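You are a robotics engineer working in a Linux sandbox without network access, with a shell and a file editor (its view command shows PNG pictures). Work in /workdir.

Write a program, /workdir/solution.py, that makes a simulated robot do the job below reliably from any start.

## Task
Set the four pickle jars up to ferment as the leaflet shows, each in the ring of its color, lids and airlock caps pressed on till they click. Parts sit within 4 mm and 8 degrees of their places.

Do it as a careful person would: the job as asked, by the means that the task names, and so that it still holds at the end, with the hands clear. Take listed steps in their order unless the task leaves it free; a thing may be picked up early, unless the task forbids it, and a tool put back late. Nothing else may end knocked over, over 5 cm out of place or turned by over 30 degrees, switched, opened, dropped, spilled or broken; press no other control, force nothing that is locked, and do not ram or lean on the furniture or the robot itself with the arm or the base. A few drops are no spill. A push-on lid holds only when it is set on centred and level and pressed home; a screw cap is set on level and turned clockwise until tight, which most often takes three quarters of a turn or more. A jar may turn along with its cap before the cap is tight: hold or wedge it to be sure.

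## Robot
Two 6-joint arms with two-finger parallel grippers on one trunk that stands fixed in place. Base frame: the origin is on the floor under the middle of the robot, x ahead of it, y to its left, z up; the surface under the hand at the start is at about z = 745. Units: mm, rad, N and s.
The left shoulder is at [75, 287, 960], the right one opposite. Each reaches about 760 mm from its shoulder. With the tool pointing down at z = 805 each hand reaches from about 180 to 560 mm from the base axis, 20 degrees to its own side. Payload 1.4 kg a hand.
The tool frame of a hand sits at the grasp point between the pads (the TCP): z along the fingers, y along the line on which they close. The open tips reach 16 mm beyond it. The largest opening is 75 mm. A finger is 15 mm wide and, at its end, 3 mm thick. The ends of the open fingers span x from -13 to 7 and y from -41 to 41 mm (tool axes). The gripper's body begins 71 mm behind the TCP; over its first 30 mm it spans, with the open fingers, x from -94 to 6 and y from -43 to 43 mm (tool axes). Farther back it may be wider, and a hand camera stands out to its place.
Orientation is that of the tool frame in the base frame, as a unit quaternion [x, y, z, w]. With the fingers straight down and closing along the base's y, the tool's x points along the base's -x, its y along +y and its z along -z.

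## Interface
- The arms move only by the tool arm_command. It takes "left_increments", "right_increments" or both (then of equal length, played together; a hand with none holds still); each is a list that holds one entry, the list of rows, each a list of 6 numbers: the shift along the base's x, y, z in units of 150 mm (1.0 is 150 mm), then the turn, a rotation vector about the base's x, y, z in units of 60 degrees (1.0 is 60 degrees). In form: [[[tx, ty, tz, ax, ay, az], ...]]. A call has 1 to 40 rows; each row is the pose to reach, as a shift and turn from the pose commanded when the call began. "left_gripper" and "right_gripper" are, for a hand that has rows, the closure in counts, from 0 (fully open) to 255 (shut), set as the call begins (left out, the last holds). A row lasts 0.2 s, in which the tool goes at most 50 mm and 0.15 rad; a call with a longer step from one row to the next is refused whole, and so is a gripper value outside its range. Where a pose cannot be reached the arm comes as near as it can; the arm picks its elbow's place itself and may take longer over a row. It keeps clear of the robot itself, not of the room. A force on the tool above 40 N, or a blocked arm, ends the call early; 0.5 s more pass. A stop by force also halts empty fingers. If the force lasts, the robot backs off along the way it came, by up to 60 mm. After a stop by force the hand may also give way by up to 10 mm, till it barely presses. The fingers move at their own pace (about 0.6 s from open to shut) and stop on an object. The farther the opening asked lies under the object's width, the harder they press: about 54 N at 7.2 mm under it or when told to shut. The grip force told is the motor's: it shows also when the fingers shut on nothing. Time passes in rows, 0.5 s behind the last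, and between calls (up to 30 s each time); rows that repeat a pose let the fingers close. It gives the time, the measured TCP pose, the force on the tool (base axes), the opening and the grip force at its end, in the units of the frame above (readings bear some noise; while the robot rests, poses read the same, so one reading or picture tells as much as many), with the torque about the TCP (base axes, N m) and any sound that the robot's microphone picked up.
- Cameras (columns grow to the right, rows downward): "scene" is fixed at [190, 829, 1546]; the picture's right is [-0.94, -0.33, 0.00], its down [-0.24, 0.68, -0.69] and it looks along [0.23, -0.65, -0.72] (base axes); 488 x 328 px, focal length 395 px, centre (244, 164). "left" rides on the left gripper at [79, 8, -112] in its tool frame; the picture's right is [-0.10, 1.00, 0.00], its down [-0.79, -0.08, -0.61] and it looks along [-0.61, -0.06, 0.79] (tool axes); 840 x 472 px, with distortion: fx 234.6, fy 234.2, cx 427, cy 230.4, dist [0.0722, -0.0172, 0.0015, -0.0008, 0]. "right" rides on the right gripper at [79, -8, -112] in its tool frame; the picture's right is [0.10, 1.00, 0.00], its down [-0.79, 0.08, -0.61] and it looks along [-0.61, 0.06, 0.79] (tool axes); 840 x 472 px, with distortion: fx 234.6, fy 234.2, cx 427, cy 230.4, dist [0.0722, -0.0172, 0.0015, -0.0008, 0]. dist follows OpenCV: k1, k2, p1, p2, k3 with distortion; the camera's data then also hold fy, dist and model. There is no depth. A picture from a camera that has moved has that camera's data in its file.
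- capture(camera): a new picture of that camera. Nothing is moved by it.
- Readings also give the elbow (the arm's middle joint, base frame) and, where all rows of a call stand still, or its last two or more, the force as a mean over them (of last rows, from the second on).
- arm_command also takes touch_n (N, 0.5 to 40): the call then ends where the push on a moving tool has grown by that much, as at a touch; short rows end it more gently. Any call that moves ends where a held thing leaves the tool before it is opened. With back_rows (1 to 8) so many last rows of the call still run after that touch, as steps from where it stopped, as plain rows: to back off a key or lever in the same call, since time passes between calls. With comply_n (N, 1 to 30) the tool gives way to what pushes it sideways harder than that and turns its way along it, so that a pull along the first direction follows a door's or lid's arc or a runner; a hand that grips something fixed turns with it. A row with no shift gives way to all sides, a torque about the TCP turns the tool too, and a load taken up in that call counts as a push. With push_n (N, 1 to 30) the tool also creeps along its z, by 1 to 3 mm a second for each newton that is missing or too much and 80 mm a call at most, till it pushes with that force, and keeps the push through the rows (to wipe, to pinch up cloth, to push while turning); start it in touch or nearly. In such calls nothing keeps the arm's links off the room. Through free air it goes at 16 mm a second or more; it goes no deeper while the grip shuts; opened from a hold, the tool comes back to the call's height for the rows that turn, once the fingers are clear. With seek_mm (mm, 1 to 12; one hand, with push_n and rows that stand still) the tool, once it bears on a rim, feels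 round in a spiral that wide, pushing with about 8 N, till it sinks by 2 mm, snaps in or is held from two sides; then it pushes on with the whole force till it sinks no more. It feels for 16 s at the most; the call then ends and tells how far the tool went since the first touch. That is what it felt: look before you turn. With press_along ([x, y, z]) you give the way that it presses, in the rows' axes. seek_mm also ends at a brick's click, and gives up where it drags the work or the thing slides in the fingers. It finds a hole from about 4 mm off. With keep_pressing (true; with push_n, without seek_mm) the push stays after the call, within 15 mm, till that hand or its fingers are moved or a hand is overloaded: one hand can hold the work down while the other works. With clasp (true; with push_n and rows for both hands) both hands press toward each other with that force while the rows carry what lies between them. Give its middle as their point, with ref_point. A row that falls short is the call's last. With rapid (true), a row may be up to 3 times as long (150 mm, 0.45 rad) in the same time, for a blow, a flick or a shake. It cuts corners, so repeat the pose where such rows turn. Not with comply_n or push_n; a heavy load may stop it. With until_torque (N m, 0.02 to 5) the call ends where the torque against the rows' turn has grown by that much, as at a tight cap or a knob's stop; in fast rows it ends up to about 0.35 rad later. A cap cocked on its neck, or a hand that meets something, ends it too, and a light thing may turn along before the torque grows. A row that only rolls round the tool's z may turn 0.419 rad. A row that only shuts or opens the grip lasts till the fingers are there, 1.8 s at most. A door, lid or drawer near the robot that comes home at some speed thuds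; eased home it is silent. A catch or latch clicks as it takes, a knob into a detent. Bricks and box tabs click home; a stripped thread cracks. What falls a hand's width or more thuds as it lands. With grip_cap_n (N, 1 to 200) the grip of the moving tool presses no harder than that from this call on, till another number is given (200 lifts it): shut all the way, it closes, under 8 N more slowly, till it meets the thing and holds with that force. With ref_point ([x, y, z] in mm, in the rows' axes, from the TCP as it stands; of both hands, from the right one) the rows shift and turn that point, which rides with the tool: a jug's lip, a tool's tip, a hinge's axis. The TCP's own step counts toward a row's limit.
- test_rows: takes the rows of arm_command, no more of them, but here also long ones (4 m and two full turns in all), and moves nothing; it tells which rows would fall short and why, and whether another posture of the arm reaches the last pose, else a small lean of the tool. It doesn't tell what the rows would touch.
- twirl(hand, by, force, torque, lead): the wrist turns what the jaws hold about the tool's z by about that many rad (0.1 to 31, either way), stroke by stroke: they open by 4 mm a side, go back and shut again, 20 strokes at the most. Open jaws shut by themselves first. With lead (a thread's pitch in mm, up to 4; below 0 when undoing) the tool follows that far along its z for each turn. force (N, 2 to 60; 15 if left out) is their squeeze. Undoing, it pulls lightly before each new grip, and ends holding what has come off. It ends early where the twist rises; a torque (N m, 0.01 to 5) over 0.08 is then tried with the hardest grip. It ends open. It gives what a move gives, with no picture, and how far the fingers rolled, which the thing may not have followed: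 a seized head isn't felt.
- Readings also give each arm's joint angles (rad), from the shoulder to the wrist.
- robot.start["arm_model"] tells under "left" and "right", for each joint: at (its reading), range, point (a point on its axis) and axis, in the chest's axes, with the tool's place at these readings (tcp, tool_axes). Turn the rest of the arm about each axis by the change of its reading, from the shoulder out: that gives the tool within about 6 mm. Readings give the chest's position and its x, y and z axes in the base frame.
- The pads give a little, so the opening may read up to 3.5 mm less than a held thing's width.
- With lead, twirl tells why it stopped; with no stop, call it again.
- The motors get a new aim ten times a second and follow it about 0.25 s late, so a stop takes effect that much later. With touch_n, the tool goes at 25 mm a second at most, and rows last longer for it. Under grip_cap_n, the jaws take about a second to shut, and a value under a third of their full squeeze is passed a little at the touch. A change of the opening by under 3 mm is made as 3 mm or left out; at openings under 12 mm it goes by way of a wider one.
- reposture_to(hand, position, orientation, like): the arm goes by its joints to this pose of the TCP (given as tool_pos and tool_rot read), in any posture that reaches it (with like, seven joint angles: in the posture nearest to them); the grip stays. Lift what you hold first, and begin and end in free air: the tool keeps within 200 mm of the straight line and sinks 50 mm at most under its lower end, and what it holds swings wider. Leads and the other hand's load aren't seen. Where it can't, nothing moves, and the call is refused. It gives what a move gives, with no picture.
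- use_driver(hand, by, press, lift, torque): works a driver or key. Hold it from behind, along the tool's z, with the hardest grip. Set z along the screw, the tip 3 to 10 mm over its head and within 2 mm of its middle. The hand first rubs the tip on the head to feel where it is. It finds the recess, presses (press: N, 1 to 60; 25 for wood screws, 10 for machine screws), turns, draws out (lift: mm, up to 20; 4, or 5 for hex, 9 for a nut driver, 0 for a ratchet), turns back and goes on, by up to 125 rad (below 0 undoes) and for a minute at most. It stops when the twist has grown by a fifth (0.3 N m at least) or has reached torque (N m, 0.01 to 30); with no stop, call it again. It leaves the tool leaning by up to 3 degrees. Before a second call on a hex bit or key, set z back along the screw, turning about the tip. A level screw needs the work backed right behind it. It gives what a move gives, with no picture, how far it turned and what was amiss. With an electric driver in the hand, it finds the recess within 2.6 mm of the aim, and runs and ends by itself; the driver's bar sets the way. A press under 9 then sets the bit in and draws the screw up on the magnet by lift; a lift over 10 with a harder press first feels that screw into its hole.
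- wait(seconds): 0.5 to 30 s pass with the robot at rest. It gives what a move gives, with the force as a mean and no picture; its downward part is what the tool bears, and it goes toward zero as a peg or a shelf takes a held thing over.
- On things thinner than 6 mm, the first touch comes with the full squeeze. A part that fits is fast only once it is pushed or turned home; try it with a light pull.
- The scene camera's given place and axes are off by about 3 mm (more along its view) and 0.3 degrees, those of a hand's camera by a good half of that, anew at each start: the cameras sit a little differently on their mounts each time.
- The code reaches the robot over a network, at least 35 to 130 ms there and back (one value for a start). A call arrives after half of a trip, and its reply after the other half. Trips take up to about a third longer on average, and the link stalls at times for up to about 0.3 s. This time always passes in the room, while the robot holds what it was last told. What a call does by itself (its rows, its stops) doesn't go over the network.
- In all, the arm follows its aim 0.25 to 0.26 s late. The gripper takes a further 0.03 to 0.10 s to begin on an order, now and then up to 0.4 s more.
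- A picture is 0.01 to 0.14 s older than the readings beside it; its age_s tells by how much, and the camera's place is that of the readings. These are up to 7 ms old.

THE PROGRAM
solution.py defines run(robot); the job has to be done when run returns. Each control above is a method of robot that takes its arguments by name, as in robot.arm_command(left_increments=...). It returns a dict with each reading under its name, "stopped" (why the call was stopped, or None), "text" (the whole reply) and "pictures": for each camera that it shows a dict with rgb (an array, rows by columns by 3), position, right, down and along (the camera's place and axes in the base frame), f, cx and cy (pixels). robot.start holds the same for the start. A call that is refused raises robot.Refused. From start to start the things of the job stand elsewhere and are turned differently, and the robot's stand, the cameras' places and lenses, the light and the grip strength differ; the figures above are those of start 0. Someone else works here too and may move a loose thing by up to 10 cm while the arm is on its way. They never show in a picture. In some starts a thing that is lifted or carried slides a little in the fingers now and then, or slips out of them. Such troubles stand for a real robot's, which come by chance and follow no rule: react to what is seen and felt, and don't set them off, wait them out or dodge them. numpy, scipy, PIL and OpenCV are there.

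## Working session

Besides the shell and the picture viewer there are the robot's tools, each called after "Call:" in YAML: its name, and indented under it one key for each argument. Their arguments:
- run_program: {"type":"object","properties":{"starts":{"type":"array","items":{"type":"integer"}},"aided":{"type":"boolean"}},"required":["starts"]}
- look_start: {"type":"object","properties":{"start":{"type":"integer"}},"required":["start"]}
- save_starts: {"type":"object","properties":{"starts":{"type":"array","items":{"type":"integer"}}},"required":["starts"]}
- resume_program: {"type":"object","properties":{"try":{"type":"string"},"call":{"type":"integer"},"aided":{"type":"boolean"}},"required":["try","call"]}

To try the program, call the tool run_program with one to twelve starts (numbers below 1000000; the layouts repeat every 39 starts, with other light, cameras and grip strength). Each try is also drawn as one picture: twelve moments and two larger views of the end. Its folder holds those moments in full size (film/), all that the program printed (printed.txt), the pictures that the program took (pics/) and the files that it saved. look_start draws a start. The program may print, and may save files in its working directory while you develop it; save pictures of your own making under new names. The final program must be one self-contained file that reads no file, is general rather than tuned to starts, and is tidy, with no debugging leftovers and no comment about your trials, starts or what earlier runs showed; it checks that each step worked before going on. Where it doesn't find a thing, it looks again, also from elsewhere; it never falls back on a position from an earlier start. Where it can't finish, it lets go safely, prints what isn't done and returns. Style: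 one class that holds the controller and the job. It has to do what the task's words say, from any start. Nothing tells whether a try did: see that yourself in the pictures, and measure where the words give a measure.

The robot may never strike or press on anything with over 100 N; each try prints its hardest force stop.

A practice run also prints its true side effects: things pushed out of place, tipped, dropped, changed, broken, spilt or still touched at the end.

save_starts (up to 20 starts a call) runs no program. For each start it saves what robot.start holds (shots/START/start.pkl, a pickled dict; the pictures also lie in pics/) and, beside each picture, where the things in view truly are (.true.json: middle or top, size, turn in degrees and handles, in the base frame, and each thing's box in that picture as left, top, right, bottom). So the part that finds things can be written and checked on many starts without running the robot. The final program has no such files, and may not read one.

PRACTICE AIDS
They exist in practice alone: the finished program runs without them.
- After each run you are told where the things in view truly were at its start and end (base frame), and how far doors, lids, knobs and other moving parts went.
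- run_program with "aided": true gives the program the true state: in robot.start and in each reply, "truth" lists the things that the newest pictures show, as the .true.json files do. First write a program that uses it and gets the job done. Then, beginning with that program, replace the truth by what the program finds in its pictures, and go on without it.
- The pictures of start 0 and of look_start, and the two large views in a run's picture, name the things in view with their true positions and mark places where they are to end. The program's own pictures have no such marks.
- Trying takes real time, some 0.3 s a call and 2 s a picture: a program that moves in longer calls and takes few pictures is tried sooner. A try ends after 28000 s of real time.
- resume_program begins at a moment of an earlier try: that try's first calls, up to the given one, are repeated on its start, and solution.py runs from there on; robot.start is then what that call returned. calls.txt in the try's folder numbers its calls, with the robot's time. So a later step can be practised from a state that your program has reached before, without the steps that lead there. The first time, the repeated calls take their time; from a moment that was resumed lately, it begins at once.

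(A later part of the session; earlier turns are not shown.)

```bash
cd /workdir; cat src/75_look* src/80_job* 
```

```text
    # ---- looking

    def look_round(self):
        """Pictures of the table by the free hands, from above all that may stand there."""
        lift = max([0] + [part.p[2] + part.shape.height - 860 for stack in self.stacks.values() for part in stack])
        fixtures, views = self.fixtures, []
        self.fixtures = fixtures + [obstacle([box((150, 900), (-900, 900), (700, 880 + lift))])]
        try:
            for arm in sorted(self.arms, key=lambda arm: -self.tool(arm)[0][2]):
                self.travel(arm, REST, None if arm.part else WIDEST)
            for arm in (arm for arm in self.arms if not arm.part):
                lookouts = LOOKOUTS + min(self.setbacks, 2) * self.random.normal(0, [8, 12, 0, 4, 0, 0], LOOKOUTS.shape)
                for lookout in lookouts * [1, SIDE[arm.hand], 1, SIDE[arm.hand], 1, SIDE[arm.hand]]:
                    q = inverse(arm.hand, lookout[:3] + lift * UP, tool_down(*np.radians(lookout[3:])))
                    if joint_room(q) > 0.04 and clearance(arm, q[None], WIDEST, self.obstacles(arm))[0] > 10:
                        self.travel(arm, q)
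                        views.append(self.capture(arm))
                self.travel(arm, REST)
        finally:
            self.fixtures = fixtures
        return views

    def learn_room(self, views):
        """Calibrates arms and cameras, and finds the table with the caddy, the boards and the leaflet."""
        calibration = calibrate(views)
        if len(calibration.points) < 60 or calibration.miss > 0.6:
            raise Setback("the pictures do not fit together")
        for arm in self.arms:
            own = [view for view in views if view.hand == arm.hand]
            arm.error, arm.balance = calibration.errors[arm.hand], arm.balance * white_balance(own)
        for view in views:
            view.smooth = smoothed(view.rgb, self.arms[view.hand == "right"].balance)
            mask_hands(view)
        caddy, wood = find_caddy(views), tint_maps(views, TABLE)["table"]
        if not caddy:
            raise Setback("the caddy is not to be seen")
        top = find_table(wood)
        self.caddy, self.boards = caddy, find_boards(views, top)
        anchor([caddy] + self.boards, views, None, calibration)
        leaflet, covered = find_leaflet(wood, top & (ground_heights([caddy] + self.boards) == TABLE))
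        self.things, self.area = [caddy], top & ~covered
        self.find_missing(views)
        anchor(self.things + self.boards, views, self.heights(), calibration)
        self.grounds = [TABLE_TOP] + [obstacle([PLANK], board.p, board.r) for board in self.boards]
        self.fixtures = [BODY, leaflet] + [obstacle(SOCKETS, board.p, board.r)
                                           for board in self.boards if board.kind == "rack"]

    def heights(self):
        return ground_heights(self.boards + [thing for thing in self.things if thing.seated])

    def missing(self):
        wanted = [(kind, tint, count - sum(thing.kind == kind and thing.tint == tint for thing in self.things))
                  for kind, tint, count in KIT]
        return [each for each in wanted if each[2] > 0]

    def find_missing(self, views):
        self.things += find_parts(self.missing(), views, self.area, self.heights(), self.things + self.boards)

    def review(self, views):
        """Brings the caddy, the stacks and the loose parts up to date with new pictures."""
        known = [thing for thing in self.things + self.boards if all(thing is not arm.part for arm in self.arms)]
        for _ in range(2):
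            adjust(known, [spread_of(thing, 0.1, 0.1, 0.001) for thing in known], views, [])
        caddy, found = copy_of(self.caddy), find_caddy(views)
        share = refit(caddy, views, [thing for thing in self.things if thing is not self.caddy], (1.5, 0.5, 0.01))
        self.move_caddy(found if found and support(all_marks(found, views, 1, []))[0] > share + 0.08 else caddy)
        for colour, stack in self.stacks.items():
            while stack and not self.sits_well(stack[-1], colour, nearest_views(views, middle(stack[-1]), 9)):
                self.forget(stack.pop())
        if self.holder():
            return
        for part in [thing for thing in self.things if not thing.seated]:
            near, old = nearest_views(views, middle(part), 9), copy_of(part)
            rate(settle(part, near, self.things, [(1.5, 1, 0.04)]), near, self.things)
            if part.score < 0.8 * old.score or apart(part, old)[0] > 3:
                self.forget(part)
        for kind in PARTS:
            for goal in self.goals(kind):
                self.look_at_place(goal, nearest_views(views, middle(goal), 9))
        self.find_missing(views)

    def move_caddy(self, pose):
        for part in itertools.chain(*self.stacks.values()):
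            part.p = np.r_[(pose.p + pose.r @ self.caddy.r.T @ (part.p - self.caddy.p))[:2], part.p[2]]
        move_to(self.caddy, pose)

    def look_at_place(self, goal, views):
        """Finds a part that has come to lie in or on an open place."""
        for kind, tint, count in self.missing():
            if kind == goal.kind and (kind != "jar" or tint == goal.colour):
                part = thing_at(kind, goal.p, tint=tint)
                share = refit(part, views, self.things, (2, 2, 0.06))
                if rate(part, views, [self.caddy]).match > 0.25 and share > faintest(part) + 0.04:
                    self.things.append(part)
                    if kind in ("jar", "weight") and in_place(part, goal):
                        self.seat(part, goal)

    def forget(self, part):
        self.things = [thing for thing in self.things if thing is not part]

    def sits_well(self, part, colour, views):
        """Whether the top part of a stack is in its place: it is, unless the views clearly tell otherwise."""
        goal = self.goal(part.kind, colour)
        share = refit(part, views, self.things, (1.5, 1.5, 0.03))
        if share > faintest(part) and in_place(part, goal):
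            part.p, part.r = np.r_[middle(part)[:2], goal.p[2]], np.eye(3)
            return True
        move_to(part, goal)
        unclear = share < faintest(part) + 0.1 and not part.doubts and rate(part, views, []).match > 0.2
        return unclear or part.kind in CLICKING

    def watch(self, arm, place):
        """Has the other hand's camera look at a part's place from the side."""
        observer, target = self.other(arm), place.goal.p + UP * (GAPS[place.goal.kind] - 12)
        q, eyes = viewpoints(observer, target, (200, 240, 290, 350))
        sight, beside = eyes - target, unit((place.p + place.r @ CAMERA - target)[:2])
        cost = (3 * (unit(sight[:, :2]) @ beside)**2 + norm(sight) / 120 + 4 * (unit(sight)[:, 2] - 0.4)**2
                + posture_cost(q) / 2 + 0.4 * (np.abs(q - self.angles(observer)).max(1) > 0.05))
        still = [thing for thing in self.things if thing is not arm.part]
        obstacles = still + self.fixtures + self.grounds + [
            each for angles in angles_at(arm, place, [0, 35, 70]) for each in arm_obstacles(arm, angles, WIDEST)]
        solids = [placed(drum_solids(thing.shape.blocks), thing.p, thing.r) for thing in still
                  if thing.kind in PARTS and 30 < norm((thing.p - target)[:2]) < 250]
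        solids.append(placed(loft_solids(hand_lofts(arm.hand, arm.grip.width), 2), place.p + UP * 20, place.r))
        best, solids, rim = None, np.concatenate(solids), SPINS[::4, :, 0] * place.goal.shape.radius
        points = np.vstack([target + rim + UP * height for height in (-25, -10, 5, 20)])
        for k in np.argsort(cost)[:300]:
            if best is not None and cost[k] > cost[best]:
                break
            if clearance(observer, q[k:k + 1], WIDEST, obstacles, limit=30.0)[0] > 29:
                cost[k] += 6 * blocked(eyes[k], points, solids).mean()
                best = k if best is None or cost[k] < cost[best] else best
        if best is not None and np.abs(q[best] - self.angles(observer)).max() > 0.05:
            self.travel(observer, q[best], WIDEST)

    def sight_part(self, arm, part):
        """Looks at a part that a hand is about to take, and at the things round it."""
        giver, old = self.holder(), copy_of(part)
        views = [self.capture(each) for each in (arm, giver) if each]
        spread = (2, 2, 0.05) if giver else (2, 0.4, 0.015)
        share = refit(part, views, self.things, spread)
        adjust([part], [spread_of(part, *spread)], views, self.things, None if giver else [old])
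        if giver:
            self.note_grip(giver, part, giver.grip)
        elif share < faintest(part) or apart(part, old)[0] > 3.5 or is_gone(part, views[0], self.things):
            move_to(part, old)
            self.doubt(part)
        for thing in self.things:
            if not (giver or thing.seated or thing is part) and norm(thing.p - part.p) < 200 and is_gone(
                    thing, views[0], self.things):
                self.doubt(thing)
        return apart(part, old)

    def find_load(self, arm, views, others, spread):
        """Fits a held part; where it shows poorly, it may have slid and swung between the pads."""
        part, (p, axes) = arm.part, self.tool(arm)
        held, share, sound = copy_of(part), refit(part, views, others, spread), self.grips_well(arm, arm.grip)
        if sound and share > faintest(part) + 0.08:
            return
        others, least = [other for other in others if other is not part], max(share + 0.1, 0.55) * sound
        pinch, down = p + 12 * axes[:, 2], unit(axes[:, 1] * axes[2, 1] - UP)
        for by, r in itertools.product(np.arange(0, part.shape.height / 2, 8),
                                       rot(np.outer(np.arange(-7, 8) * 0.2, axes[:, 1]))):
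            pose = copy_of(held, p=pinch + r @ (held.p + by * down - pinch), r=r @ held.r)
            share = refit(pose, views, others, (2, 2, 0.06))
            if share > least:
                least = share
                move_to(part, pose)

    def check_load(self, arm):
        """Looks whether a part that was just lifted has shifted much in the fingers."""
        held = copy_of(arm.part)
        self.find_load(arm, [self.capture(arm)], self.things, (1, 1, 0.02))
        if (apart(arm.part, held) > [6, 0.15]).any():
            self.note_grip(arm, arm.part, arm.grip)
        else:
            move_to(arm.part, held)

    def doubt(self, thing):
        """Calls for a new look round, unless one has already found the thing unmoved."""
        thing.doubts += 1
        if thing.doubts < 2:
            raise Setback(f"the {thing.kind} does not show where it was")

    def sight_load(self, arm, goal):
        """Measures the held part and what it is to sit on with both cameras, and renews the goal."""
        part, views = arm.part, [self.capture(each) for each in (arm, self.other(arm))]
        base = copy_of(goal.base, shape=VENTED_LID if part.kind == "cap" else goal.base.shape)
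        level, others = thing_at(base.kind, base.p), [thing for thing in self.things if thing is not goal.base]
        spreads = (1.5, 1.5, 0.02 if part.kind in SMALL else 0.035), (1.5, 0.5, 0.008)
        register(views[1], [base, part], others + [base])
        self.find_load(arm, views, others + [base], spreads[0])
        if refit(base, views, others, spreads[1]) < 0.4 or norm(base.p - level.p) > 6:
            move_to(base, goal.base)
            self.doubt(goal.base)
        adjust([part, base], [spread_of(thing, *spread) for thing, spread in zip((part, base), spreads)],
               views, others, [part, level])
        if base.kind == "caddy":
            self.move_caddy(base)
        for each in self.stacks[goal.colour]:
            each.p = np.r_[(base.p + base.r[:, 2] * SEATS[part.kind])[:2], each.p[2]]
        move_to(goal, self.goal(part.kind, goal.colour))
        self.note_grip(arm, part, arm.grip)

    # ---- planning

    def loose(self, kind):
        return [thing for thing in self.things if thing.kind == kind and not thing.seated]

    def goals(self, kind):
        """The open places for a kind of part, those farthest from the arm that fetches them first."""
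        goals = [self.goal(kind, colour) for colour, stack in self.stacks.items() if len(stack) == PARTS.index(kind)]
        side = "left" if sum(part.p[1] - self.caddy.p[1] for part in self.loose(kind)) > 0 else "right"
        return sorted(goals, key=lambda goal: -norm(goal.p - arm_base(side)))

    def goal(self, kind, colour):
        """A part as it is to sit on a stack, and the thing that it sits on."""
        base = self.caddy if kind == "jar" else self.stacks[colour][BASES[kind]]
        at = RING_PLACES[colour] if kind == "jar" else (0, 0)
        return thing_at(kind, base.p + base.r @ [*at, SEATS[kind]], colour=colour, base=base)

    def suits(self, part, goal):
        return part.kind == goal.kind and (part.kind != "jar" or part.tint == goal.colour)

    def picking(self, arm, part, grip, brush):
        """The stance for taking a part; with brush, the hand may touch other loose parts."""
        near = [thing for thing in self.things if thing is not part and (thing.seated or not brush)]
        return stance(arm, part, grip, grip.wide, self.grounds, near + self.fixtures)

    def plan(self, goal, brush):
        """How to get a part to a goal: the pick (None for a held part), the hand-over if any, and the place."""
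        holder = self.holder()
        parts = [part for part in ([holder.part] if holder else self.loose(goal.kind)) if self.suits(part, goal)]
        still = [thing for thing in self.things if not (holder and thing is holder.part)] + self.fixtures
        if not parts:
            return None
        place = holder and placing(holder, goal, holder.grip, self.grounds, still, -1.0)
        if place:
            return Record(pick=None, meeting=None, place=place)
        places = self.ranked(placing(arm, goal, grip, self.grounds, still)
                             for arm in self.arms if arm is not holder for grip in grips(goal.kind))
        best = None
        for place in [] if holder else places:
            if best and place.cost + 0.3 > best.cost:
                break
            for pick in self.ranked(self.picking(place.arm, part, place.grip, brush) for part in parts)[:1]:
                if not best or pick.cost + place.cost < best.cost:
                    best = Record(pick=pick, meeting=None, place=place, cost=pick.cost + place.cost)
        if best:
            return best
        picks = [Record(arm=holder, grip=holder.grip, cost=0)] if holder else self.ranked(
            self.picking(arm, part, grip, brush) for arm in self.arms for part in parts for grip in grips(goal.kind))
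        pairs = [(pick, place) for pick in picks[:30] for place in places if pick.arm is not place.arm]
        for pick, place in sorted(pairs, key=lambda pair: pair[0].cost + pair[0].grip.cost / 4 + pair[1].cost)[:400]:
            poses = meeting(pick, place, still + self.grounds, 4 if holder else 7)
            if poses:
                return Record(pick=None if holder else pick, meeting=poses, place=place)
        return None

    def ranked(self, stances):
        """The stances that there are, the cheapest first; after setbacks, chance varies the choice."""
        stances = [each for each in stances if each]
        for each in stances:
            each.cost += self.random.uniform(0, 0.6 * self.setbacks)
        return sorted(stances, key=lambda each: each.cost)
```

```bash
cd /workdir; cat src/85_act* src/99_run*; cat dev2.py; cat build.py sn.py t37.py
```

```text
    # ---- handling

    def fetch(self, arm, part, grip, pose):
        """Takes a part from where it lies, or from the other hand unless it has shifted in there."""
        giver = self.holder()
        ahead = (rim_points(part.kind) @ part.r.T + part.p - pose.p - 16 * pose.r[:, 2]) @ pose.way
        clear = np.clip(ahead.max() + 10, 30 if giver else 0, 50)
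        self.travel(arm, angles_at(arm, pose, clear + APPROACH), grip.wide)
        for _ in range(3):
            self.hover(arm, pose, clear)
            change = self.sight_part(arm, part)
            pose = gripping(part, grip, pose)
            if giver and (change > [5, 0.14]).any():
                self.rise(arm, 40, pose.way)
                return
            if change[0] < 1.5 and norm(np.cross(self.tool(arm)[0] - pose.p, pose.way)) < 2:
                break
        self.descend(arm, pose, clear, 0)
        for _ in range(3):
            if (self.tool(arm)[0] - pose.p) @ pose.way > 1.5:
                self.send(arm, [arm.aim + self.shortfall(arm, angles_at(arm, pose, 0))])
        self.send(arm, [arm.aim], 0)
        if not self.grips_well(arm, grip):
            self.let_go(arm, grip.wide, pose.way)
            raise Setback(f"the fingers have missed the {part.kind}")
        self.note_grip(arm, part, grip)
        part.doubts, arm.taken_at = 0, self.setbacks
        if giver:
            self.let_go(giver, giver.grip.wide, -self.tool(giver)[1][:, 2])
        else:
            self.rise(arm, 55, pose.way)
            self.check_load(arm)

    def hand_over(self, giver, grip, poses):
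        taker = self.other(giver)
        self.travel(giver, angles_at(giver, poses[0], 0))
        self.fetch(taker, giver.part, grip, gripping(giver.part, grip, poses[1]))

    def deliver(self, arm, place):
        """Lines the held part up over its place and sets it in, unless it has shifted in the hand."""
        part, goal, gap, pose = arm.part, place.goal, GAPS[arm.part.kind] - place.drop, place
        self.travel(arm, angles_at(arm, place, gap + APPROACH))
        self.watch(arm, place)
        hovering, aside = False, np.zeros(3)
        for attempt in range(14):
            self.sight_load(arm, goal)
            pose = gripping(thing_at(part.kind, goal.p + aside + place.drop * UP), arm.grip, pose)
            shifted = norm(pose.p - place.p) > 7 or norm(rotvec(pose.r @ place.r.T)) > 0.12
            if shifted or not self.grips_well(arm, arm.grip):
                return
            lined_up = norm((part.p - goal.p - aside)[:2]) < min(0.6 + 0.2 * attempt, 2) and part.r[2, 2] > 0.999
            if not (hovering and lined_up):
                self.hover(arm, pose, gap)
                hovering = True
            elif self.insert(arm, pose, goal, place.drop):
                self.seat(part, goal)
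                self.let_go(arm, arm.grip.loose)
                if not self.sits_well(part, goal.colour, [self.capture(each) for each in self.arms]):
                    raise Setback(f"the {part.kind} does not show in its place")
                self.setbacks = 0
                return
            else:
                self.rise(arm, goal.p[2] + GAPS[part.kind] + APPROACH - part.p[2])
                hovering, aside = False, self.random.normal(0, [0.6, 0.6, 0])
        raise Setback(f"the {part.kind} does not go into its place")

    def insert(self, arm, pose, goal, drop):
        """Lowers the held part into its place and presses it home; tells whether it got there.

        It goes on only once it is past the rim, as the soft arm drags sideways what stops it.
        """
        part, gap, self.sounds = arm.part, GAPS[arm.part.kind], []
        self.descend(arm, pose, gap - drop, gap - drop - ENTRY)
        if part.p[2] > goal.p[2] + gap - ENTRY + 3.5 and norm((part.p - goal.p)[:2]) < 4.5:
            self.push(arm, NUDGES[part.kind])
        if part.p[2] > goal.p[2] + gap - ENTRY + 3.5:
            return False
        self.descend(arm, pose, gap - drop - ENTRY, -2)
        for force in PUSHES[part.kind]:
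            if "snap" not in "".join(self.sounds) and abs(part.p[2] - goal.p[2]) < (5 if force > 10 else 12):
                self.push(arm, force)
        if part.kind in CLICKING:
            return "snap" in "".join(self.sounds)
        return part.p[2] < goal.p[2] + (17 if part.kind == "weight" else 3.5)

    def push(self, arm, force):
        """One stroke down and back that ends in about this force (N)."""
        q = self.angles(arm)
        lead = self.give(arm, q, -force * UP)
        peak = q + lead + self.friction(arm, q) * np.tanh(lead / 0.02)
        self.send(arm, [*np.linspace(arm.aim, peak, 4)[1:], peak, peak, *np.linspace(peak, arm.aim, 3)[1:]])

    def seat(self, part, goal):
        move_to(part, goal)
        part.seated, part.doubts, goal.base.doubts = True, 0, 0
        self.stacks[goal.colour].append(part)

    def put_down(self, arm):
        """Sets the held part down on a free and level place near by."""
        part, still, heights, base = arm.part, self.obstacles(arm), self.heights(), arm_base(arm.hand)
        level = ndimage.minimum_filter(heights * self.area, 29) == ndimage.maximum_filter(heights, 29)
        spots = np.dstack([GRID, heights])[level][::7]
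        spots = spots[np.min([distance(spots + 20 * UP, thing) for thing in still], 0) > 55]
        spots = spots[np.argsort(norm(spots - base - [330, 0, -200]) + norm(spots - part.p) / 2)[:150:10]]
        for drop, tilt in itertools.product((0, 6, 15, 30), (0, np.pi / 2, -np.pi / 2, np.pi)):
            for spot in spots:
                r = turn(2, np.arctan2(*(spot - base)[1::-1])) @ turn(1, tilt)
                lying = thing_at(part.kind, spot + UP * (drop - (rim_points(part.kind) @ r[2]).min()), r)
                pose = stance(arm, lying, arm.grip, arm.grip.loose, self.grounds, still, 0.0)
                if pose:
                    self.travel(arm, angles_at(arm, pose, 12 + APPROACH))
                    self.hover(arm, pose, 12)
                    self.descend(arm, pose, 12, -3)
                    self.let_go(arm, arm.grip.loose, pose.way)
                    return
        raise Setback(f"there is no room to put the {part.kind} down")

    # ---- the job

    def step(self, kind):
        """Takes one part of a kind a stage further: into a hand, into the other hand or into its place."""
        holder = self.holder()
        plans = (self.plan(goal, brush) for brush in (False, True) for goal in self.goals(kind))
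        plan = next((plan for plan in plans if plan), None)
        if holder and not (plan and self.grips_well(holder, holder.grip) and self.setbacks < holder.taken_at + 2):
            self.put_down(holder)
            raise Setback(f"the {kind} has to be taken anew")
        if not plan:
            raise Setback(f"no {kind} is to be seen within reach")
        if plan.pick:
            self.fetch(plan.pick.arm, plan.pick.part, plan.pick.grip, plan.pick)
        elif plan.meeting:
            self.hand_over(holder, plan.place.grip, plan.meeting)
        else:
            self.deliver(holder, plan.place)

    def withdraw(self):
        """Gets the hands clear of whatever they were doing."""
        if all(arm.part for arm in self.arms):
            self.let_go(self.arms[0], self.arms[0].grip.wide, -self.tool(self.arms[0])[1][:, 2])
        for arm in self.arms:
            if self.tool(arm)[0][2] < 950 and self.caddy:
                self.rise(arm, 70)

    def survey(self):
        self.withdraw()
        views = self.look_round()
        self.review(views) if self.caddy else self.learn_room(views)

    def run(self):
        informed = False
        for _ in range(160):
            try:
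                if not informed:
                    self.survey()
                    informed = True
                done = min(map(len, self.stacks.values()))
                if done == len(PARTS):
                    break
                self.step(PARTS[done])
            except (Setback, self.robot.Refused) as trouble:
                print("Setback:", trouble)
                informed, self.setbacks = False, self.setbacks + 1
                if self.setbacks > 7:
                    break
        self.finish()

    def finish(self):
        """Lets go of what is still held, moves both hands clear and says what is not done."""
        for action in [self.withdraw] + [functools.partial(self.park, arm) for arm in self.arms]:
            try:
                action()
            except (Setback, self.robot.Refused) as trouble:
                print("Setback:", trouble)
        for colour, stack in self.stacks.items():
            if len(stack) < len(PARTS):
                print(f"Not done in the {colour} ring:", ", ".join(PARTS[len(stack):]))

    def park(self, arm):
        if arm.part:
            self.put_down(arm)
        self.travel(arm, REST)



def run(robot):
    Fermenter(robot).run()
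# dev harness: logs + snapshots round the real program
import core,pickle,time,sys,os,traceback,copy
from core import *
np.set_printoptions(precision=1,suppress=True,linewidth=200)
lean=lambda g:np.degrees(np.arctan2(np.sign(g.r[:,2]@-np.cross(g.r[:,1],UP)*-1)*np.hypot(*g.r[:2,2]),-g.r[2,2]))
class R:
    def __init__(s,r,n=0): s.r=r;s.n=n;s.start=r.start;s.Refused=r.Refused;s.truth=None
    def __getattr__(s,k):
        f=getattr(s.r,k)
        def g(**a):
            x=f(**a);s.n+=1
            if x.get('truth'): s.truth=x['truth']
            return x
        return g
LOG=open('log.txt','w',buffering=1)
def log(*a): print(*a,file=LOG)
class D(Fermenter):
    def send(s,arm,aims,opening=None,**k):
        if s.drop_at is not None and arm.part and len(aims)>3:
            n=max(1,int(len(aims)*s.drop_at));s.drop_at=None;super().send(arm,aims[:n]);log('    FORCED DROP at',middle(arm.part))
            super().send(arm,[arm.aim]*2,min(75,s.opening(arm)+12));super().send(arm,[arm.aim],0);aims=aims[n:]
        try: super().send(arm,aims,opening,**k)
        finally:
            ex={k:v for k,v in s.reading.items() if not k.startswith(('left','right','chest')) and k not in('text','truth','pictures','time_s','stops so far') and not k.startswith('stopped in') and v}
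            if ex: log('    EXTRA',s.robot.n,ex)
            if s.pressing: log('      push%d z%+.1f F'%(s.force,arm.part.p[2]-s.pressing.p[2] if arm.part else 0),np.array(s.reading[arm.hand+'_ft_force']),'xy',(arm.part.p-s.pressing.p)[:2] if arm.part else 0,'tilt %.1f'%np.degrees(np.arccos(arm.part.r[2,2])) if arm.part else '')
    pressing=None;last=();hv=0
    def capture(s,arm):
        v=super().capture(arm);v.n=s.robot.n;s.last=(list(s.last)+[v])[-2:];return v
    def dump(s,name,**k):
        def sv(v): return {**{a:b for a,b in vars(v).items() if a not in('rgb','smooth','free','arms')},'png':cv2.imencode('.png',v.smooth,[16,1])[1],'free':cv2.imencode('.png',v.free)[1]}
        k['views']=[sv(v) for v in k['views']];k['truth']=s.robot.truth;pickle.dump(k,open(name+'.pkl','wb'))
    def learn_room(s,views):
        super().learn_room(views);s.dump(f'survey{s.robot.n}',views=views,things=s.things,boards=s.boards,area=s.area);s.listing()
    def review(s,views):
        old=copy.deepcopy(s.things);super().review(views);s.dump(f'survey{s.robot.n}',views=views,things=s.things,old=old,boards=s.boards,area=s.area);s.listing()
    def listing(s):
        log('WORLD',s.robot.n,'n',len(s.things)-1,'caddy',s.caddy.p,[len(x) for x in s.stacks.values()],' '.join(f"{t.kind[0]}({middle(t)[0]:.0f},{middle(t)[1]:.0f},{middle(t)[2]:.0f};{np.degrees(np.arccos(t.r[2,2])):.0f}|{t.match*100:.0f}/{t.support*100:.0f})" for t in s.things if not t.seated))
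    def snap(s): pickle.dump({**{k:v for k,v in vars(s).items() if k not in('robot','reading','last','survey')},'reading0':{k:v for k,v in s.reading.items() if k not in('pictures','truth','text')}},open(f'snap{s.robot.n}.pkl','wb'))
    def step(s,kind):
        s.snap()
        super().step(kind)
    def survey(s):
        s.snap()
        log(s.robot.n,'SURVEY',sys.exc_info()[1] or '');super().survey()
    def fetch(s,arm,part,grip,pose):
        log(s.robot.n,'TAKE' if s.holder() else 'FETCH',part.kind,arm.hand,middle(part),'tilt %.0f lean %.0f w%d h%.0f gap %.1f'%(np.degrees(np.arccos(min(1,part.r[2,2]))),lean(grip),grip.width,grip.p[2],getattr(pose,'gap',0)),'t=%.0f cpu=%.0f'%(s.reading['time_s'],time.process_time()))
        super().fetch(arm,part,grip,pose);log('    width',s.opening(arm),'grip',arm.grip.p-grip.p if arm.part else None)
    drop_at=None;drops={}
    def deliver(s,arm,place):
        key=(arm.part.kind,sum(len(x)>PARTS.index(arm.part.kind) for x in s.stacks.values()))
        if key in s.drops: s.drop_at=s.drops.pop(key)
        log(s.robot.n,'DELIVER',arm.part.kind,place.goal.colour,arm.hand,'lean %.0f drop %d gap %.1f'%(lean(arm.grip),place.drop,place.gap));super().deliver(arm,place)
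    def hover(s,arm,pose,h):
        super().hover(arm,pose,h);s.hv=s.tool(arm)[0]-pose.p-h*pose.way
    def descend(s,arm,pose,top,stop):
        super().descend(arm,pose,top,stop)
        if not s.pressing: log('    down miss',s.tool(arm)[0]-pose.p,'F',np.array(s.reading[arm.hand+'_ft_force']),'trim',arm.trim[s.trim_index(arm)]*1000,arm.sense.astype(int))
    def sight_part(s,arm,part):
        old=copy.deepcopy(s.things);o=Record(**vars(part));SH.clear()
        try: return super().sight_part(arm,part)
        finally: log('    sight',s.robot.n,middle(part)-middle(o),'%.1fdeg'%np.degrees(apart(part,o)[1]),SH,'hv',s.hv);s.dump(f'sight{s.robot.n}',views=s.last[-2 if s.holder() else -1:],old=old,things=s.things,focus=[part])
    def sight_load(s,arm,goal):
        old=copy.deepcopy(s.things);part=arm.part;o=Record(**vars(part));g=goal.p;SH.clear()
        try: super().sight_load(arm,goal)
        finally: log('    load',s.robot.n,middle(part)-middle(o),'%.1fdeg'%np.degrees(apart(part,o)[1]),'goal',goal.p-g,'off',part.p-goal.p,'tilt %.1f'%np.degrees(np.arccos(part.r[2,2])),SH if len(SH)<3 else (SH[0],max(SH[1:-1]),SH[-1]),s.err(part,goal.base),'hv',s.hv);s.dump(f'sight{s.robot.n}',views=s.last,old=old,things=s.things,focus=[part,goal.base])
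    def err(s,*things):
        if not s.robot.truth: return ''
        A=np.array([t['centre'] for t in s.robot.truth]);N=[t['name'] for t in s.robot.truth];E=[]
        for t in things:
            d=norm(A-middle(t))+1000*np.array([not n.endswith(t.kind) for n in N])
            if d.min()>25: return '?'
            E.append(middle(t)-A[d.argmin()])
        return 'ERR '+str(E[0]-E[1])
    def sits_well(s,part,colour,views):
        SH.clear();g=s.goal(part.kind,colour);ok=super().sits_well(part,colour,views);log('    sits',s.robot.n,ok,SH,FIT[0]-middle(g),'%.1fdeg'%FIT[1])
        if len(views)==2: s.dump(f'sight{s.robot.n}',views=views,things=s.things,focus=[part])
        return ok
    def check_load(s,arm):
        old=copy.deepcopy(s.things);part=arm.part;o=Record(**vars(part));SH.clear();super().check_load(arm)
        log('    lift',s.robot.n,middle(part)-middle(o),'%.1fdeg'%np.degrees(apart(part,o)[1]),SH[:1],max(SH),len(SH));s.dump(f'sight{s.robot.n}',views=s.last[-1:],old=old,things=s.things,focus=[part])
    def push(s,arm,force):
        s.force=force
        try: super().push(arm,force)
        finally: s.force=0
    force=0
    def insert(s,arm,pose,goal,drop):
        s.pressing=goal
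        try: ok=super().insert(arm,pose,goal,drop);log('    pressed',ok);return ok
        finally: s.pressing=None
    def put_down(s,arm): log(s.robot.n,'PUT DOWN');super().put_down(arm)
VERBOSE=0;SH=[];FIT=[0,0];_refit=core.refit
def refit(t,*a):
    r=_refit(t,*a);SH.append(int(r*100));FIT[:]=middle(t),np.degrees(np.arccos(min(t.r[2,2],1)));return r
core.refit=refit
def both(*a): print(*a);log('!!',*a)
core.print=both
def go(robot,snap=None,cls=D,drops=()):
    f=cls(R(robot));start=int(os.getcwd().split('start')[-1]);rs=np.random.default_rng(start)
    if start in drops: f.drops={(k,int(rs.integers(4))):rs.choice([0,0,0.3,0.5,0.7]) for k in PARTS};log('DROPS',f.drops)
    if snap:
        run,n=snap;vars(f).update(pickle.load(open(f'/workdir/runs/{run}/snap{n}.pkl','rb')));f.robot.n=n
        sv=f.survey;first=[1]
        f.survey=lambda:(first.clear() if first else sv())
    try: f.run()
    except Exception: both(traceback.format_exc()[-900:])
    both('END',[len(x) for x in f.stacks.values()],'calls',f.robot.n,'t %.0f cpu %.0f'%(f.reading['time_s'],time.process_time()))
import glob,sys
parts=sorted(glob.glob('/workdir/src/*.py'))
txt=''.join(open(p).read() for p in parts)
open('/workdir/core.py','w').write(txt)
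if 'final' in sys.argv: open('/workdir/solution.py','w').write(txt)
# offline: controller from a snapshot (angles = aims unless the reading was saved)
from tl import *
import core
def load(run,n):
    d=pickle.load(open(f'/workdir/runs/{run}/snap{n}.pkl','rb'))
    f=Fermenter.__new__(Fermenter);vars(f).update(d)
    if 'reading0' in d: f.reading=d['reading0']
    else:
        f.reading={}
        for a in f.arms: f.reading.update({a.hand+'_joint angles':np.insert(a.aim,2,0),a.hand+'_tool_pos':forward(a.hand,a.aim)[0],a.hand+'_grip_width':a.grip.width if a.part else 75.})
    return f
def sight(run,name):
    d=pickle.load(open(f'/workdir/runs/{run}/{name}.pkl','rb'));V=[]
    for v in d['views']:
        v=Record(**v);v.smooth=cv2.imdecode(v.png,1);v.rgb=v.smooth;v.free=cv2.imdecode(v.free,0);V.append(v)
    d['views']=V;return Record(**d)
def show(things,view,others=(),mm=45,S=300,at=None,raw=False):
    p=middle(things[0]) if at is None else at
    uv,d=project(view,p);w=mm*view.focal[0]/max(d,1);k=S/(2*w)
    M=np.array([[k,0,S/2-k*uv[0]],[0,k,S/2-k*uv[1]]])
    im=cv2.warpAffine(view.smooth[...,::-1].copy(),M,(S,S),flags=cv2.INTER_CUBIC)
    for t,col in zip([] if raw else things,[(0,255,0),(255,255,0),(255,0,255)]*9):
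        m=edge_marks(t,view,1,cover(t,view,list(others)))
        if m is not None:
            for u in m.pixels@M[:,:2].T+M[:,2]: cv2.circle(im,(int(u[0]*8),int(u[1]*8)),9,col,-1,cv2.LINE_AA,3)
    return im
from sn import *
run=sys.argv[1];ims=[[],[]]
for n in sys.argv[2:]:
    d=sight(run,'sight'+n.rstrip('r'))
    for k,v in enumerate(d.views): ims[k].append(show(d.focus,v,d.things,mm=36 if d.focus[0].kind!='jar' else 70,raw=n.endswith('r')))
sheet(ims[0]+ims[1],len(ims[0]))
```

```bash
cd /workdir; grep -n "" runs/029_start65/log.txt | sed -n '270,420p' | cut -c1-210
```

```text
270:    pressed False
271:    load 556 [-0.8 -1.2  0.2] 1.1deg goal [2.8 1.5 0. ] off [-2.5 -1.7 46.9] tilt 2.5 [51, 42] ERR [-3.2  6.2 -0.2] hv [ 0.2 -0.2  0.2]
272:    load 559 [-0.4  0.2 -0.7] 0.2deg goal [1.1 1.2 0. ] off [-2.1 -0.4 24.7] tilt 0.3 (49, 49, 48) ERR [-4.2  6.7  0.7] hv [0.5 0.4 0.4]
273:      push0 z+17.9 F [ 1.1 -0.8  5.5] xy [1.3 1.3] tilt 1.5
274:      push4 z+17.9 F [ 0.2 -1.3  3. ] xy [1.4 1.3] tilt 1.7
275:    pressed False
276:    load 564 [ 0.6 -0.4 -0.2] 0.8deg goal [-1.   1.2  0. ] off [ 1.6 -1.1 46.4] tilt 1.4 [50, 45] ERR [-2.8  4.2 -0.6] hv [0.5 0.4 0.4]
277:    load 567 [-0.7  0.9 -0.2] 0.8deg goal [ 0.8 -0.5  0. ] off [-2.7  0.2 25.2] tilt 1.0 [50, 47] ERR [-4.   5.7  0.2] hv [-0.3 -0.6  0.4]
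278:      push0 z+17.4 F [1.7 0.8 5.1] xy [1.1 2.8] tilt 1.7
279:      push4 z+17.5 F [ 1.4 -0.9  6.4] xy [1.  3.5] tilt 1.8
280:    pressed False
281:    load 572 [ 0.8 -0.7  0.2] 0.8deg goal [-0.6  0.6  0. ] off [ 1.   1.8 47.2] tilt 2.1 [50, 48] ERR [-3.7  5.   0.2] hv [-0.3 -0.6  0.4]
282:    load 575 [-0.4  0.3 -0.1] 0.5deg goal [ 0.6 -0.5  0. ] off [-1.5  1.8 25.3] tilt 0.5 [52, 48] ERR [-4.7  5.9  0.3] hv [0.1 0.4 0.4]
283:575 DELIVER airlock yellow right lean 82 drop 0 gap 6.6
284:    load 579 [-0.4 -1.5 -0.6] 1.2deg goal [ 0.9 -0.5  0. ] off [-1.9 -2.1 43.1] tilt 1.5 (45, 48, 44) ERR [-5.3  3.5 -0.9] hv [0.1 0.4 0.4]
285:    load 582 [ 0.2 -0.6 -0.9] 1.2deg goal [0.6 0.5 0. ] off [-0.3 -0.3 23.8] tilt 1.1 (42, 45, 48) ERR [-6.5  4.2 -1.2] hv [-0.2  0.3 -0.3]
286:      push0 z+16.2 F [-2.1 -1.3  5.7] xy [0.4 1.1] tilt 1.0
287:      push4 z+16.2 F [ 0.1 -2.5  4.3] xy [0.9 1.2] tilt 1.1
288:    pressed False
289:    load 587 [ 0.6 -0.1 -0.6] 1.1deg goal [-1.6  0.6  0. ] off [ 1.2  0.3 45.9] tilt 2.1 (48, 50, 44) ERR [-4.3  2.3 -2.1] hv [-0.2  0.3 -0.3]
290:    load 590 [-0.7  0.3  0.5] 1.0deg goal [ 1.2 -0.6  0. ] off [-1.2  1.1 26.2] tilt 1.0 (44, 46, 48) ERR [-6.4  3.6 -0.8] hv [ 0.6 -0.2  0.6]
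291:    load 593 [0.2 0.1 0.7] 0.5deg goal [-0.3  0.3  0. ] off [ 1.1 -0.6 25.7] tilt 0.2 (43, 47, 46) ERR [-6.   3.5 -0.3] hv [ 0.5 -0.1  0. ]
292:      push0 z+17.3 F [ 0.6 -1.5  6.2] xy [4.4 0.6] tilt 1.6
293:      push4 z+17.4 F [ 0.8 -0.9  5.3] xy [4.6 0.6] tilt 1.9
294:    pressed False
295:    load 598 [-0.2  0.3 -0.8] 1.3deg goal [-0.  -0.3  0. ] off [ 3.8 -0.9 45.5] tilt 1.2 (48, 49, 42) ERR [-5.6  3.6 -1.5] hv [ 0.5 -0.1  0. ]
296:    load 601 [ 0.4 -0.3  0.4] 0.7deg goal [0.1 0.8 0. ] off [-0.1  0.3 25.6] tilt 0.5 (45, 46, 49) ERR [-6.1  3.  -0.4] hv [ 0.4 -0.1  0.3]
297:      push0 z+16.8 F [ 0.5 -1.1  6.1] xy [2.2 2.2] tilt 1.6
298:      push4 z+16.9 F [-0.3 -1.6  4.6] xy [2.5 2.4] tilt 1.8
299:    pressed False
300:    load 606 [ 0.4 -0.1 -0.6] 0.2deg goal [-3.9  1.4  0. ] off [ 7.4 -0.8 45.3] tilt 1.9 [52, 50] ERR [-0.6 -0.1 -1.7] hv [ 0.4 -0.1  0.3]
301:    load 609 [-0.6  0.5  0.9] 0.2deg goal [0.6 0.3 0. ] off [-1.8  0.5 26. ] tilt 0.3 (44, 45, 51) ERR [-2.8  1.7 -1. ] hv [-0.2 -0.3  0.1]
302:      push0 z+15.5 F [ 0.6 -2.1  5.4] xy [1.3 2.6] tilt 1.3
303:      push4 z+13.7 F [-0.4 -1.   5.8] xy [-0.8  2.6] tilt 1.0
304:    pressed False
305:    load 614 [ 0.3 -0.5 -0.7] 0.8deg goal [-1.5  0.8  0. ] off [-0.3  0.2 45.9] tilt 0.3 [52, 48] ERR [ 0.6  0.3 -2.1] hv [-0.2 -0.3  0.1]
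306:    load 617 [-0.2 -0.3  0.8] 1.9deg goal [0. 0. 0.] off [ 0.5 -0.8 26. ] tilt 1.9 (46, 47, 52) ERR [-0.1  0.1 -1. ] hv [ 0.2 -0.2  0.2]
307:!! Setback: the lid does not show where it was
308:617 SURVEY 
309:    sits 640 True [57] [0.7 0.3 0.3] 0.3deg
310:    sits 640 True [56] [0.2 0.8 0.4] 1.1deg
311:    sits 640 True [56] [-0.4  0.6 -0.1] 0.6deg
312:    sits 640 True [76] [-1.8  0.3  0.1] 0.8deg
313:WORLD 640 n 20 caddy [489.5 -70.3 744.9] [4, 4, 4, 3] c(426,-362,761;1|93/83) c(426,-249,761;0|87/78) c(464,-312,761;0|87/80) c(563,-538,751;1|87/66) a(420,-288,1106;41|78/51)
314:640 DELIVER airlock yellow right lean 80 drop 0 gap 7.5
315:    load 644 [-1.   0.5 -0.2] 1.9deg goal [0.1 1.2 0. ] off [-1.1  0.7 45.7] tilt 2.3 [55, 52] ERR [-0.1  0.3 -1.3] hv [ 0.2 -0.2  0.2]
316:    load 647 [ 0.2 -0.   0.9] 2.5deg goal [0.4 0.2 0. ] off [-0.4  0.7 26.8] tilt 2.7 [50, 55] ERR [ 0.2  0.3 -1.2] hv [-1.6  0.   0.8]
317:    load 650 [ 0.1 -0.1  0.5] 1.4deg goal [-0. -0.  0.] off [-0.4  0.5 25.8] tilt 1.2 [50, 60] ERR [ 0.2  0.5 -0.2] hv [0.1 0.2 0.3]
318:      push0 z+13.6 F [0.9 0.2 5.2] xy [0.9 0.3] tilt 1.3
319:      push4 z+3.5 F [ 1.2 -0.1  3.9] xy [-3.3 -2.3] tilt 0.9
320:      push0 z-0.2 F [2.2 0.7 3.9] xy [-0.4  0.1] tilt 1.1
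321:      push8 z-1.1 F [2.  1.1 0.7] xy [-0.3 -0.2] tilt 1.1
322:      push18 z-0.7 F [ 1.1  0.9 -1.9] xy [-0.2 -0.1] tilt 1.5
323:    pressed True
324:    sits 659 True [47] [ 1.5 -0.4 -0.6] 1.7deg
325:659 FETCH cap right [ 425.6 -361.9  760.9] tilt 1 lean 37 w36 h16 gap 14.0 t=1314 cpu=157
326:    sight 662 [0.4 0.6 0. ] 0.8deg [61] hv [ 1.5 -0.7  0.4]
327:    down miss [-0.9 -0.1 -0.6] F [ 0.3 -2.3  3.9] trim [  2.2  -2.    1.3 -11.    2.3   5.4] [ 1  1  1 -1  1  1]
328:    lift 666 [0. 0. 0.] 0.0deg [73] 73 1
329:    width 34.2 grip [-0.9  1.2 -0.8]
330:666 DELIVER cap green right lean 37 drop 0 gap 8.0
331:    load 670 [ 0.6  0.7 -0.3] 0.9deg goal [-0.1 -0.1  0. ] off [-1.3 -1.9 30.1] tilt 1.6 [79, 63] ? hv [ 1.5 -0.7  0.4]
332:    load 673 [ 0.1  0.1 -0.2] 0.5deg goal [0.1 0.2 0. ] off [ 0.8  1.  21.3] tilt 0.9 [79, 62] ? hv [0.7 1.  4.4]
333:    load 676 [-0.2  0.1  0.1] 0.1deg goal [-0.1 -0.   0. ] off [ 0.4  0.5 16.6] tilt 0.3 [77, 61] ? hv [ 0.5  0.4 -0.5]
334:      push0 z+5.0 F [11.3  5.   2.6] xy [-0.4  0.5] tilt 0.5
335:      push0 z+3.1 F [10.8  4.1  1.8] xy [-0.  1.] tilt 0.7
336:      push7 z+1.7 F [9.7 3.1 1.8] xy [-0.3  0.4] tilt 0.6
337:      push16 z+1.8 F [ 5.8  1.  -0.5] xy [0.2 0.5] tilt 0.8
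338:    EXTRA 681 {'heard': 'snap'}
339:      push22 z-0.1 F [5.  1.1 0.4] xy [-0.   0.2] tilt 0.8
340:    pressed True
341:    sits 685 True [77] [ 1.3  0.8 -0.4] 0.6deg
342:685 FETCH cap right [ 463.8 -312.3  760.7] tilt 0 lean 29 w36 h17 gap 14.0 t=1362 cpu=159
343:    sight 688 [0.9 0.8 0.1] 0.5deg [67] hv [-4.2 -0.5 -3.6]
344:    sight 690 [-0.   0.2 -0. ] 0.0deg [69] hv [0.5 0.3 0.2]
345:    down miss [-0.4  0.2  0.5] F [ 1.6 -1.7  4. ] trim [  2.2  -4.3   2.  -10.3   2.1   2. ] [ 1  1  1 -1  1  1]
346:    lift 694 [0. 0. 0.] 0.0deg [74] 74 1
347:    width 34.8 grip [-0.2  0.4  0.5]
348:694 DELIVER cap orange right lean 29 drop 0 gap 7.7
349:    load 698 [-0.2  1.3  0.1] 1.2deg goal [-0.   0.3  0. ] off [-3.2 -1.4 31.2] tilt 0.7 [76, 66] ? hv [0.5 0.3 0.2]
350:    load 701 [ 0.1 -0.3 -0.1] 0.9deg goal [0.2 0.  0. ] off [ 0.9 -0.2 19. ] tilt 0.8 [74, 64] ? hv [0.8 0.  2.1]
351:    load 704 [0.2 0.2 0. ] 0.5deg goal [-0.  0.  0.] off [ 0.9 -0.2 17.2] tilt 0.5 [71, 64] ? hv [ 0.8 -0.4  0.2]
352:      push0 z+7.6 F [11.6  2.6  2.3] xy [1.  1.6] tilt 0.9
353:      push7 z+1.2 F [8.1 0.7 0.3] xy [-0.8  0.5] tilt 0.4
354:      push0 z+1.6 F [11.2  3.1  2.6] xy [0.7 1.1] tilt 0.8
355:      push7 z+1.4 F [9.1 2.1 2.1] xy [0.7 0.8] tilt 0.9
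356:    EXTRA 709 {'heard': 'snap'}
357:      push16 z+0.2 F [ 5.5  1.7 -0.5] xy [0.5 1.4] tilt 0.8
358:    pressed True
359:    sits 713 True [82] [ 0.5 -0.6  0.4] 1.5deg
360:713 FETCH cap right [ 425.7 -248.5  760.7] tilt 0 lean 21 w36 h17 gap 14.0 t=1411 cpu=161
361:    sight 716 [0.4 0.6 0. ] 0.2deg [73] hv [-1.7  0.  -1.3]
362:    sight 718 [0.9 0.2 0. ] 0.4deg [72] hv [0.4 0.4 0.2]
363:    down miss [-0.8  0.7 -0.2] F [ 0.4 -0.3  3.7] trim [ 1.9 -1.3 -4.3  0.5  0.2  1.6] [ 1  1  1 -1  1  1]
364:    lift 722 [0. 0. 0.] 0.0deg [76] 76 1
365:    width 34.4 grip [-0.8 -0.  -0.4]
366:722 DELIVER cap purple right lean 21 drop 0 gap 7.9
367:    load 727 [-0.9  1.1 -0.4] 0.5deg goal [-0.4  0.4  0. ] off [-2.8  1.  34.2] tilt 0.8 [77, 62] ERR [ 0.3 -0.9  0.2] hv [0.4 0.4 0.2]
368:    load 730 [-0.   0.2 -0. ] 0.6deg goal [ 0.1 -0.2  0. ] off [-0.4  1.  20.4] tilt 0.6 [70, 62] ERR [-0.4  0.  -0.6] hv [-0.3  0.6  3.5]
369:    load 733 [-0.2 -0.1  0.1] 0.7deg goal [-0.1  0.1  0. ] off [ 0.2 -0.3 18.8] tilt 0.8 [73, 62] ERR [ 0.1 -0.3 -0.2] hv [ 0.2 -0.2  1.7]
370:      push0 z+7.6 F [11.1  5.7  4.8] xy [0.1 0.7] tilt 0.9
371:      push7 z+0.9 F [ 3.7  0.1 -0.2] xy [-1.1 -0.7] tilt 0.4
372:      push0 z+1.5 F [5.4 2.  0.6] xy [-1.  -0.2] tilt 0.5
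373:      push7 z+1.1 F [8.1 4.5 2.7] xy [-0.9 -0. ] tilt 0.6
374:    EXTRA 738 {'heard': 'snap'}
375:      push16 z+0.1 F [8.4 4.3 1.5] xy [-0.5 -0.6] tilt 0.7
376:    pressed True
377:    sits 742 True [76] [ 0.4 -1.2  0.2] 2.3deg
378:742 FETCH cap right [ 562.7 -537.9  750.9] tilt 1 lean 21 w36 h19 gap 14.0 t=1467 cpu=163
379:    sight 745 [ 0.2  0.6 -0. ] 0.6deg [77] hv [-2.6  0.1 -5.4]
380:    sight 747 [ 0.  -0.1  0. ] 0.4deg [76] hv [-1.   0.2 -1.6]
381:    down miss [0.8 0.9 0.4] F [ 0.9 -1.2  2.9] trim [ 3.8 -4.6  0.2 -4.8  3.1  3.5] [ 1  1  1 -1  1  1]
382:    lift 751 [0. 0. 0.] 0.0deg [70] 70 1
383:    width 34.6 grip [1.5 2.9 0.2]
384:751 DELIVER cap yellow right lean 21 drop 0 gap 7.0
385:    load 755 [ 2.6  1.9 -0.2] 0.6deg goal [-1.3 -0.   0. ] off [ 3.8  4.5 36.2] tilt 1.0 [63, 56] ? hv [-1.   0.2 -1.6]
386:    load 758 [-2.   0.6 -0.1] 1.1deg goal [-0.5 -0.3  0. ] off [-1.   1.8 16.7] tilt 1.0 [62, 60] ? hv [ 0.4  0.9 -0.2]
387:    load 761 [-0.2 -0.2  0.6] 2.0deg goal [ 0.  -0.3  0. ] off [-0.8  0.3 17.9] tilt 2.0 [72, 56] ? hv [-0.5  0.2  0.4]
388:      push0 z+1.5 F [4.4 2.3 7.7] xy [-0.4  0.7] tilt 0.8
389:      push0 z+1.3 F [5.  3.2 9.2] xy [-0.2  0.7] tilt 0.7
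390:      push7 z+1.2 F [4.9 3.1 9.8] xy [-0.1  0.7] tilt 0.7
391:    EXTRA 765 {'heard': 'snap'}
392:      push16 z-0.7 F [ 4.3  2.1 14.7] xy [-1.1 -0.8] tilt 0.9
393:!! Setback: right hand out of reach, approached as far as the arm can
394:765 SURVEY 
395:    sits 785 True [81] [ 0.5 -0.3  0.6] 1.9deg
396:    sits 785 True [83] [ 0.5 -0.8 -0. ] 2.0deg
397:    sits 785 True [83] [ 0.1 -0.6  0.2] 1.9deg
398:    sits 785 False [30] [1.7 0.7 2.8] 0.9deg
399:    sits 785 True [33] [-0.7 -0.3 -0.6] 1.3deg
400:WORLD 785 n 19 caddy [489.7 -70.3 744.7] [5, 5, 5, 3] c(398,-290,1064;13|87/66)
401:785 PUT DOWN
402:!! Setback: something holds the right hand back
403:787 SURVEY 
404:    sits 805 True [78] [ 1.  -0.1 -0.2] 1.2deg
405:    sits 805 True [81] [ 0.2 -0.   0.6] 0.6deg
406:    sits 805 True [78] [-0.4  0.5  0.7] 0.6deg
407:    sits 805 True [35] [ 0.2 -0.  -1.2] 1.6deg
408:WORLD 805 n 19 caddy [489.7 -70.5 744.7] [5, 5, 5, 3] c(415,-283,1100;17|87/66)
409:805 PUT DOWN
410:    down miss [ 7.1 -0.8  7.7] F [-0.8 -1.7 12.2] trim [ 2.   4.   2.9 -8.4  0.4  0.8] [ 1  1  1 -1  1  1]
411:!! Setback: the airlock has to be taken anew
412:810 SURVEY 
413:    sits 843 True [78] [ 0.2 -0.   0.2] 0.8deg
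414:    sits 843 True [75] [ 0.2 -0.1  0.5] 0.7deg
415:    sits 843 True [79] [-0.7 -0.1  0.3] 0.6deg
416:    sits 843 True [31] [ 0.1 -1.2  0.7] 0.6deg
417:WORLD 843 n 19 caddy [489.8 -70.2 744.5] [5, 5, 5, 3] a(429,-318,771;81|64/50)
418:843 FETCH airlock right [ 429.1 -317.7  770.8] tilt 81 lean 70 w30 h42 gap 14.0 t=1692 cpu=184
419:    sight 846 [-1.1  0.8 -0. ] 0.7deg [43] hv [-2.   0.1 -6.1]
420:    down miss [ 0.   0.5 -1.1] F [-0.7 -0.7  4.2] trim [ 3.  -3.9 -2.9 -2.1  3.2  2.3] [ 1  1  1 -1  1  1]
```

```bash
cd /workdir; grep -n "" runs/029_start65/log.txt | sed -n '420,470p' | cut -c1-200; sed -n '762,768p' runs/029_start65/calls.txt | cut -c1-400; ls runs/029_start65 | head -5
```

```text
420:    down miss [ 0.   0.5 -1.1] F [-0.7 -0.7  4.2] trim [ 3.  -3.9 -2.9 -2.1  3.2  2.3] [ 1  1  1 -1  1  1]
421:!! Setback: the fingers have missed the airlock
422:850 SURVEY 
423:    sits 881 True [79] [0.4 0.2 0.3] 0.2deg
424:    sits 881 True [80] [0.4 0.3 0.2] 0.2deg
425:    sits 881 True [79] [-0.4  0.1  0.4] 0.5deg
426:    sits 881 True [31] [-1.5 -0.2 -0.7] 0.9deg
427:WORLD 881 n 19 caddy [489.6 -70.1 744.4] [5, 5, 5, 3] a(429,-315,772;82|63/51)
428:881 FETCH airlock right [ 428.6 -315.5  772.3] tilt 82 lean 70 w30 h42 gap 14.0 t=1780 cpu=191
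429:    sight 884 [ 0.4 -1.1 -0. ] 1.1deg [48] hv [ 0.5 -0.4 -1.4]
430:    down miss [0.6 0.9 0.1] F [ 0.  -0.4  3.7] trim [ 3.4 -8.3  0.9 -2.6  2.6  2.1] [ 1  1  1 -1  1  1]
431:!! Setback: the fingers have missed the airlock
432:888 SURVEY 
433:    sits 917 True [78] [ 0.5 -0.   0.4] 0.3deg
434:    sits 917 True [81] [0.3 0.2 0.3] 0.6deg
435:    sits 917 True [77] [-0.3  0.1  0.5] 0.8deg
436:    sits 917 True [29] [-1.3 -0.1 -0.6] 0.1deg
437:WORLD 917 n 19 caddy [489.6 -70.1 744.3] [5, 5, 5, 3] a(429,-316,772;80|66/47)
438:917 FETCH airlock right [ 428.9 -316.3  771.5] tilt 80 lean 70 w30 h43 gap 14.0 t=1865 cpu=197
439:    sight 920 [ 0.4  0.5 -0. ] 1.0deg [45] hv [0.2 0.5 0.1]
440:    down miss [0.6 0.1 0.9] F [ 0.5 -0.7  1.9] trim [ 2.  -9.2  2.6 -3.8  1.8  3.2] [ 1  1  1 -1  1  1]
441:!! Setback: the fingers have missed the airlock
442:924 SURVEY 
443:    sits 957 True [79] [0.3 0.4 0.1] 1.1deg
444:    sits 957 True [81] [0.  0.4 0.2] 0.8deg
445:    sits 957 True [78] [-0.6  0.1  0.4] 0.2deg
446:    sits 957 True [29] [-1.  -0.7 -2.7] 1.0deg
447:WORLD 957 n 19 caddy [489.7 -70.3 744.4] [5, 5, 5, 3] a(428,-314,772;80|65/47)
448:957 FETCH airlock right [ 428.1 -314.5  772. ] tilt 80 lean 70 w30 h54 gap 14.0 t=1952 cpu=205
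449:    sight 960 [ 0.7 -0.3  0.1] 0.7deg [46] hv [ 0.5 -0.6  0. ]
450:    down miss [-0.2  0.7  0.6] F [ 0.3 -1.   3.2] trim [ 2.7 -5.2 -3.1  2.7  1.1  4.3] [ 1  1  1 -1  1  1]
451:!! Setback: the fingers have missed the airlock
452:964 SURVEY 
453:    sits 999 True [81] [ 0.6  0.2 -0.1] 0.6deg
454:    sits 999 True [80] [0.5 0.6 0.4] 0.3deg
455:    sits 999 True [78] [-0.5  0.2 -0. ] 0.6deg
456:    sits 999 True [31] [ 0.  -0.3  0.6] 0.9deg
457:WORLD 999 n 19 caddy [489.7 -70.5 744.3] [5, 5, 5, 3] a(428,-315,772;81|65/51)
458:999 FETCH airlock right [ 427.9 -315.   771.8] tilt 81 lean 70 w30 h43 gap 14.0 t=2046 cpu=213
459:    sight 1002 [0. 0. 0.] 0.0deg [39] hv [-2.6  0.7 -2.5]
460:!! Setback: the airlock does not show where it was
461:!! Not done in the yellow ring: airlock, cap
462:!! END [5, 5, 5, 3] calls 1005 t 2067 cpu 213
762 1510.0 s arm_command
763 1512.3 s arm_command
764 1514.3 s arm_command
765 1515.2 s arm_command
766 1517.9 s arm_command
767 1522.3 s arm_command
768 1523.1 s reposture_to
calls.txt
film
film.png
log.txt
pics
```

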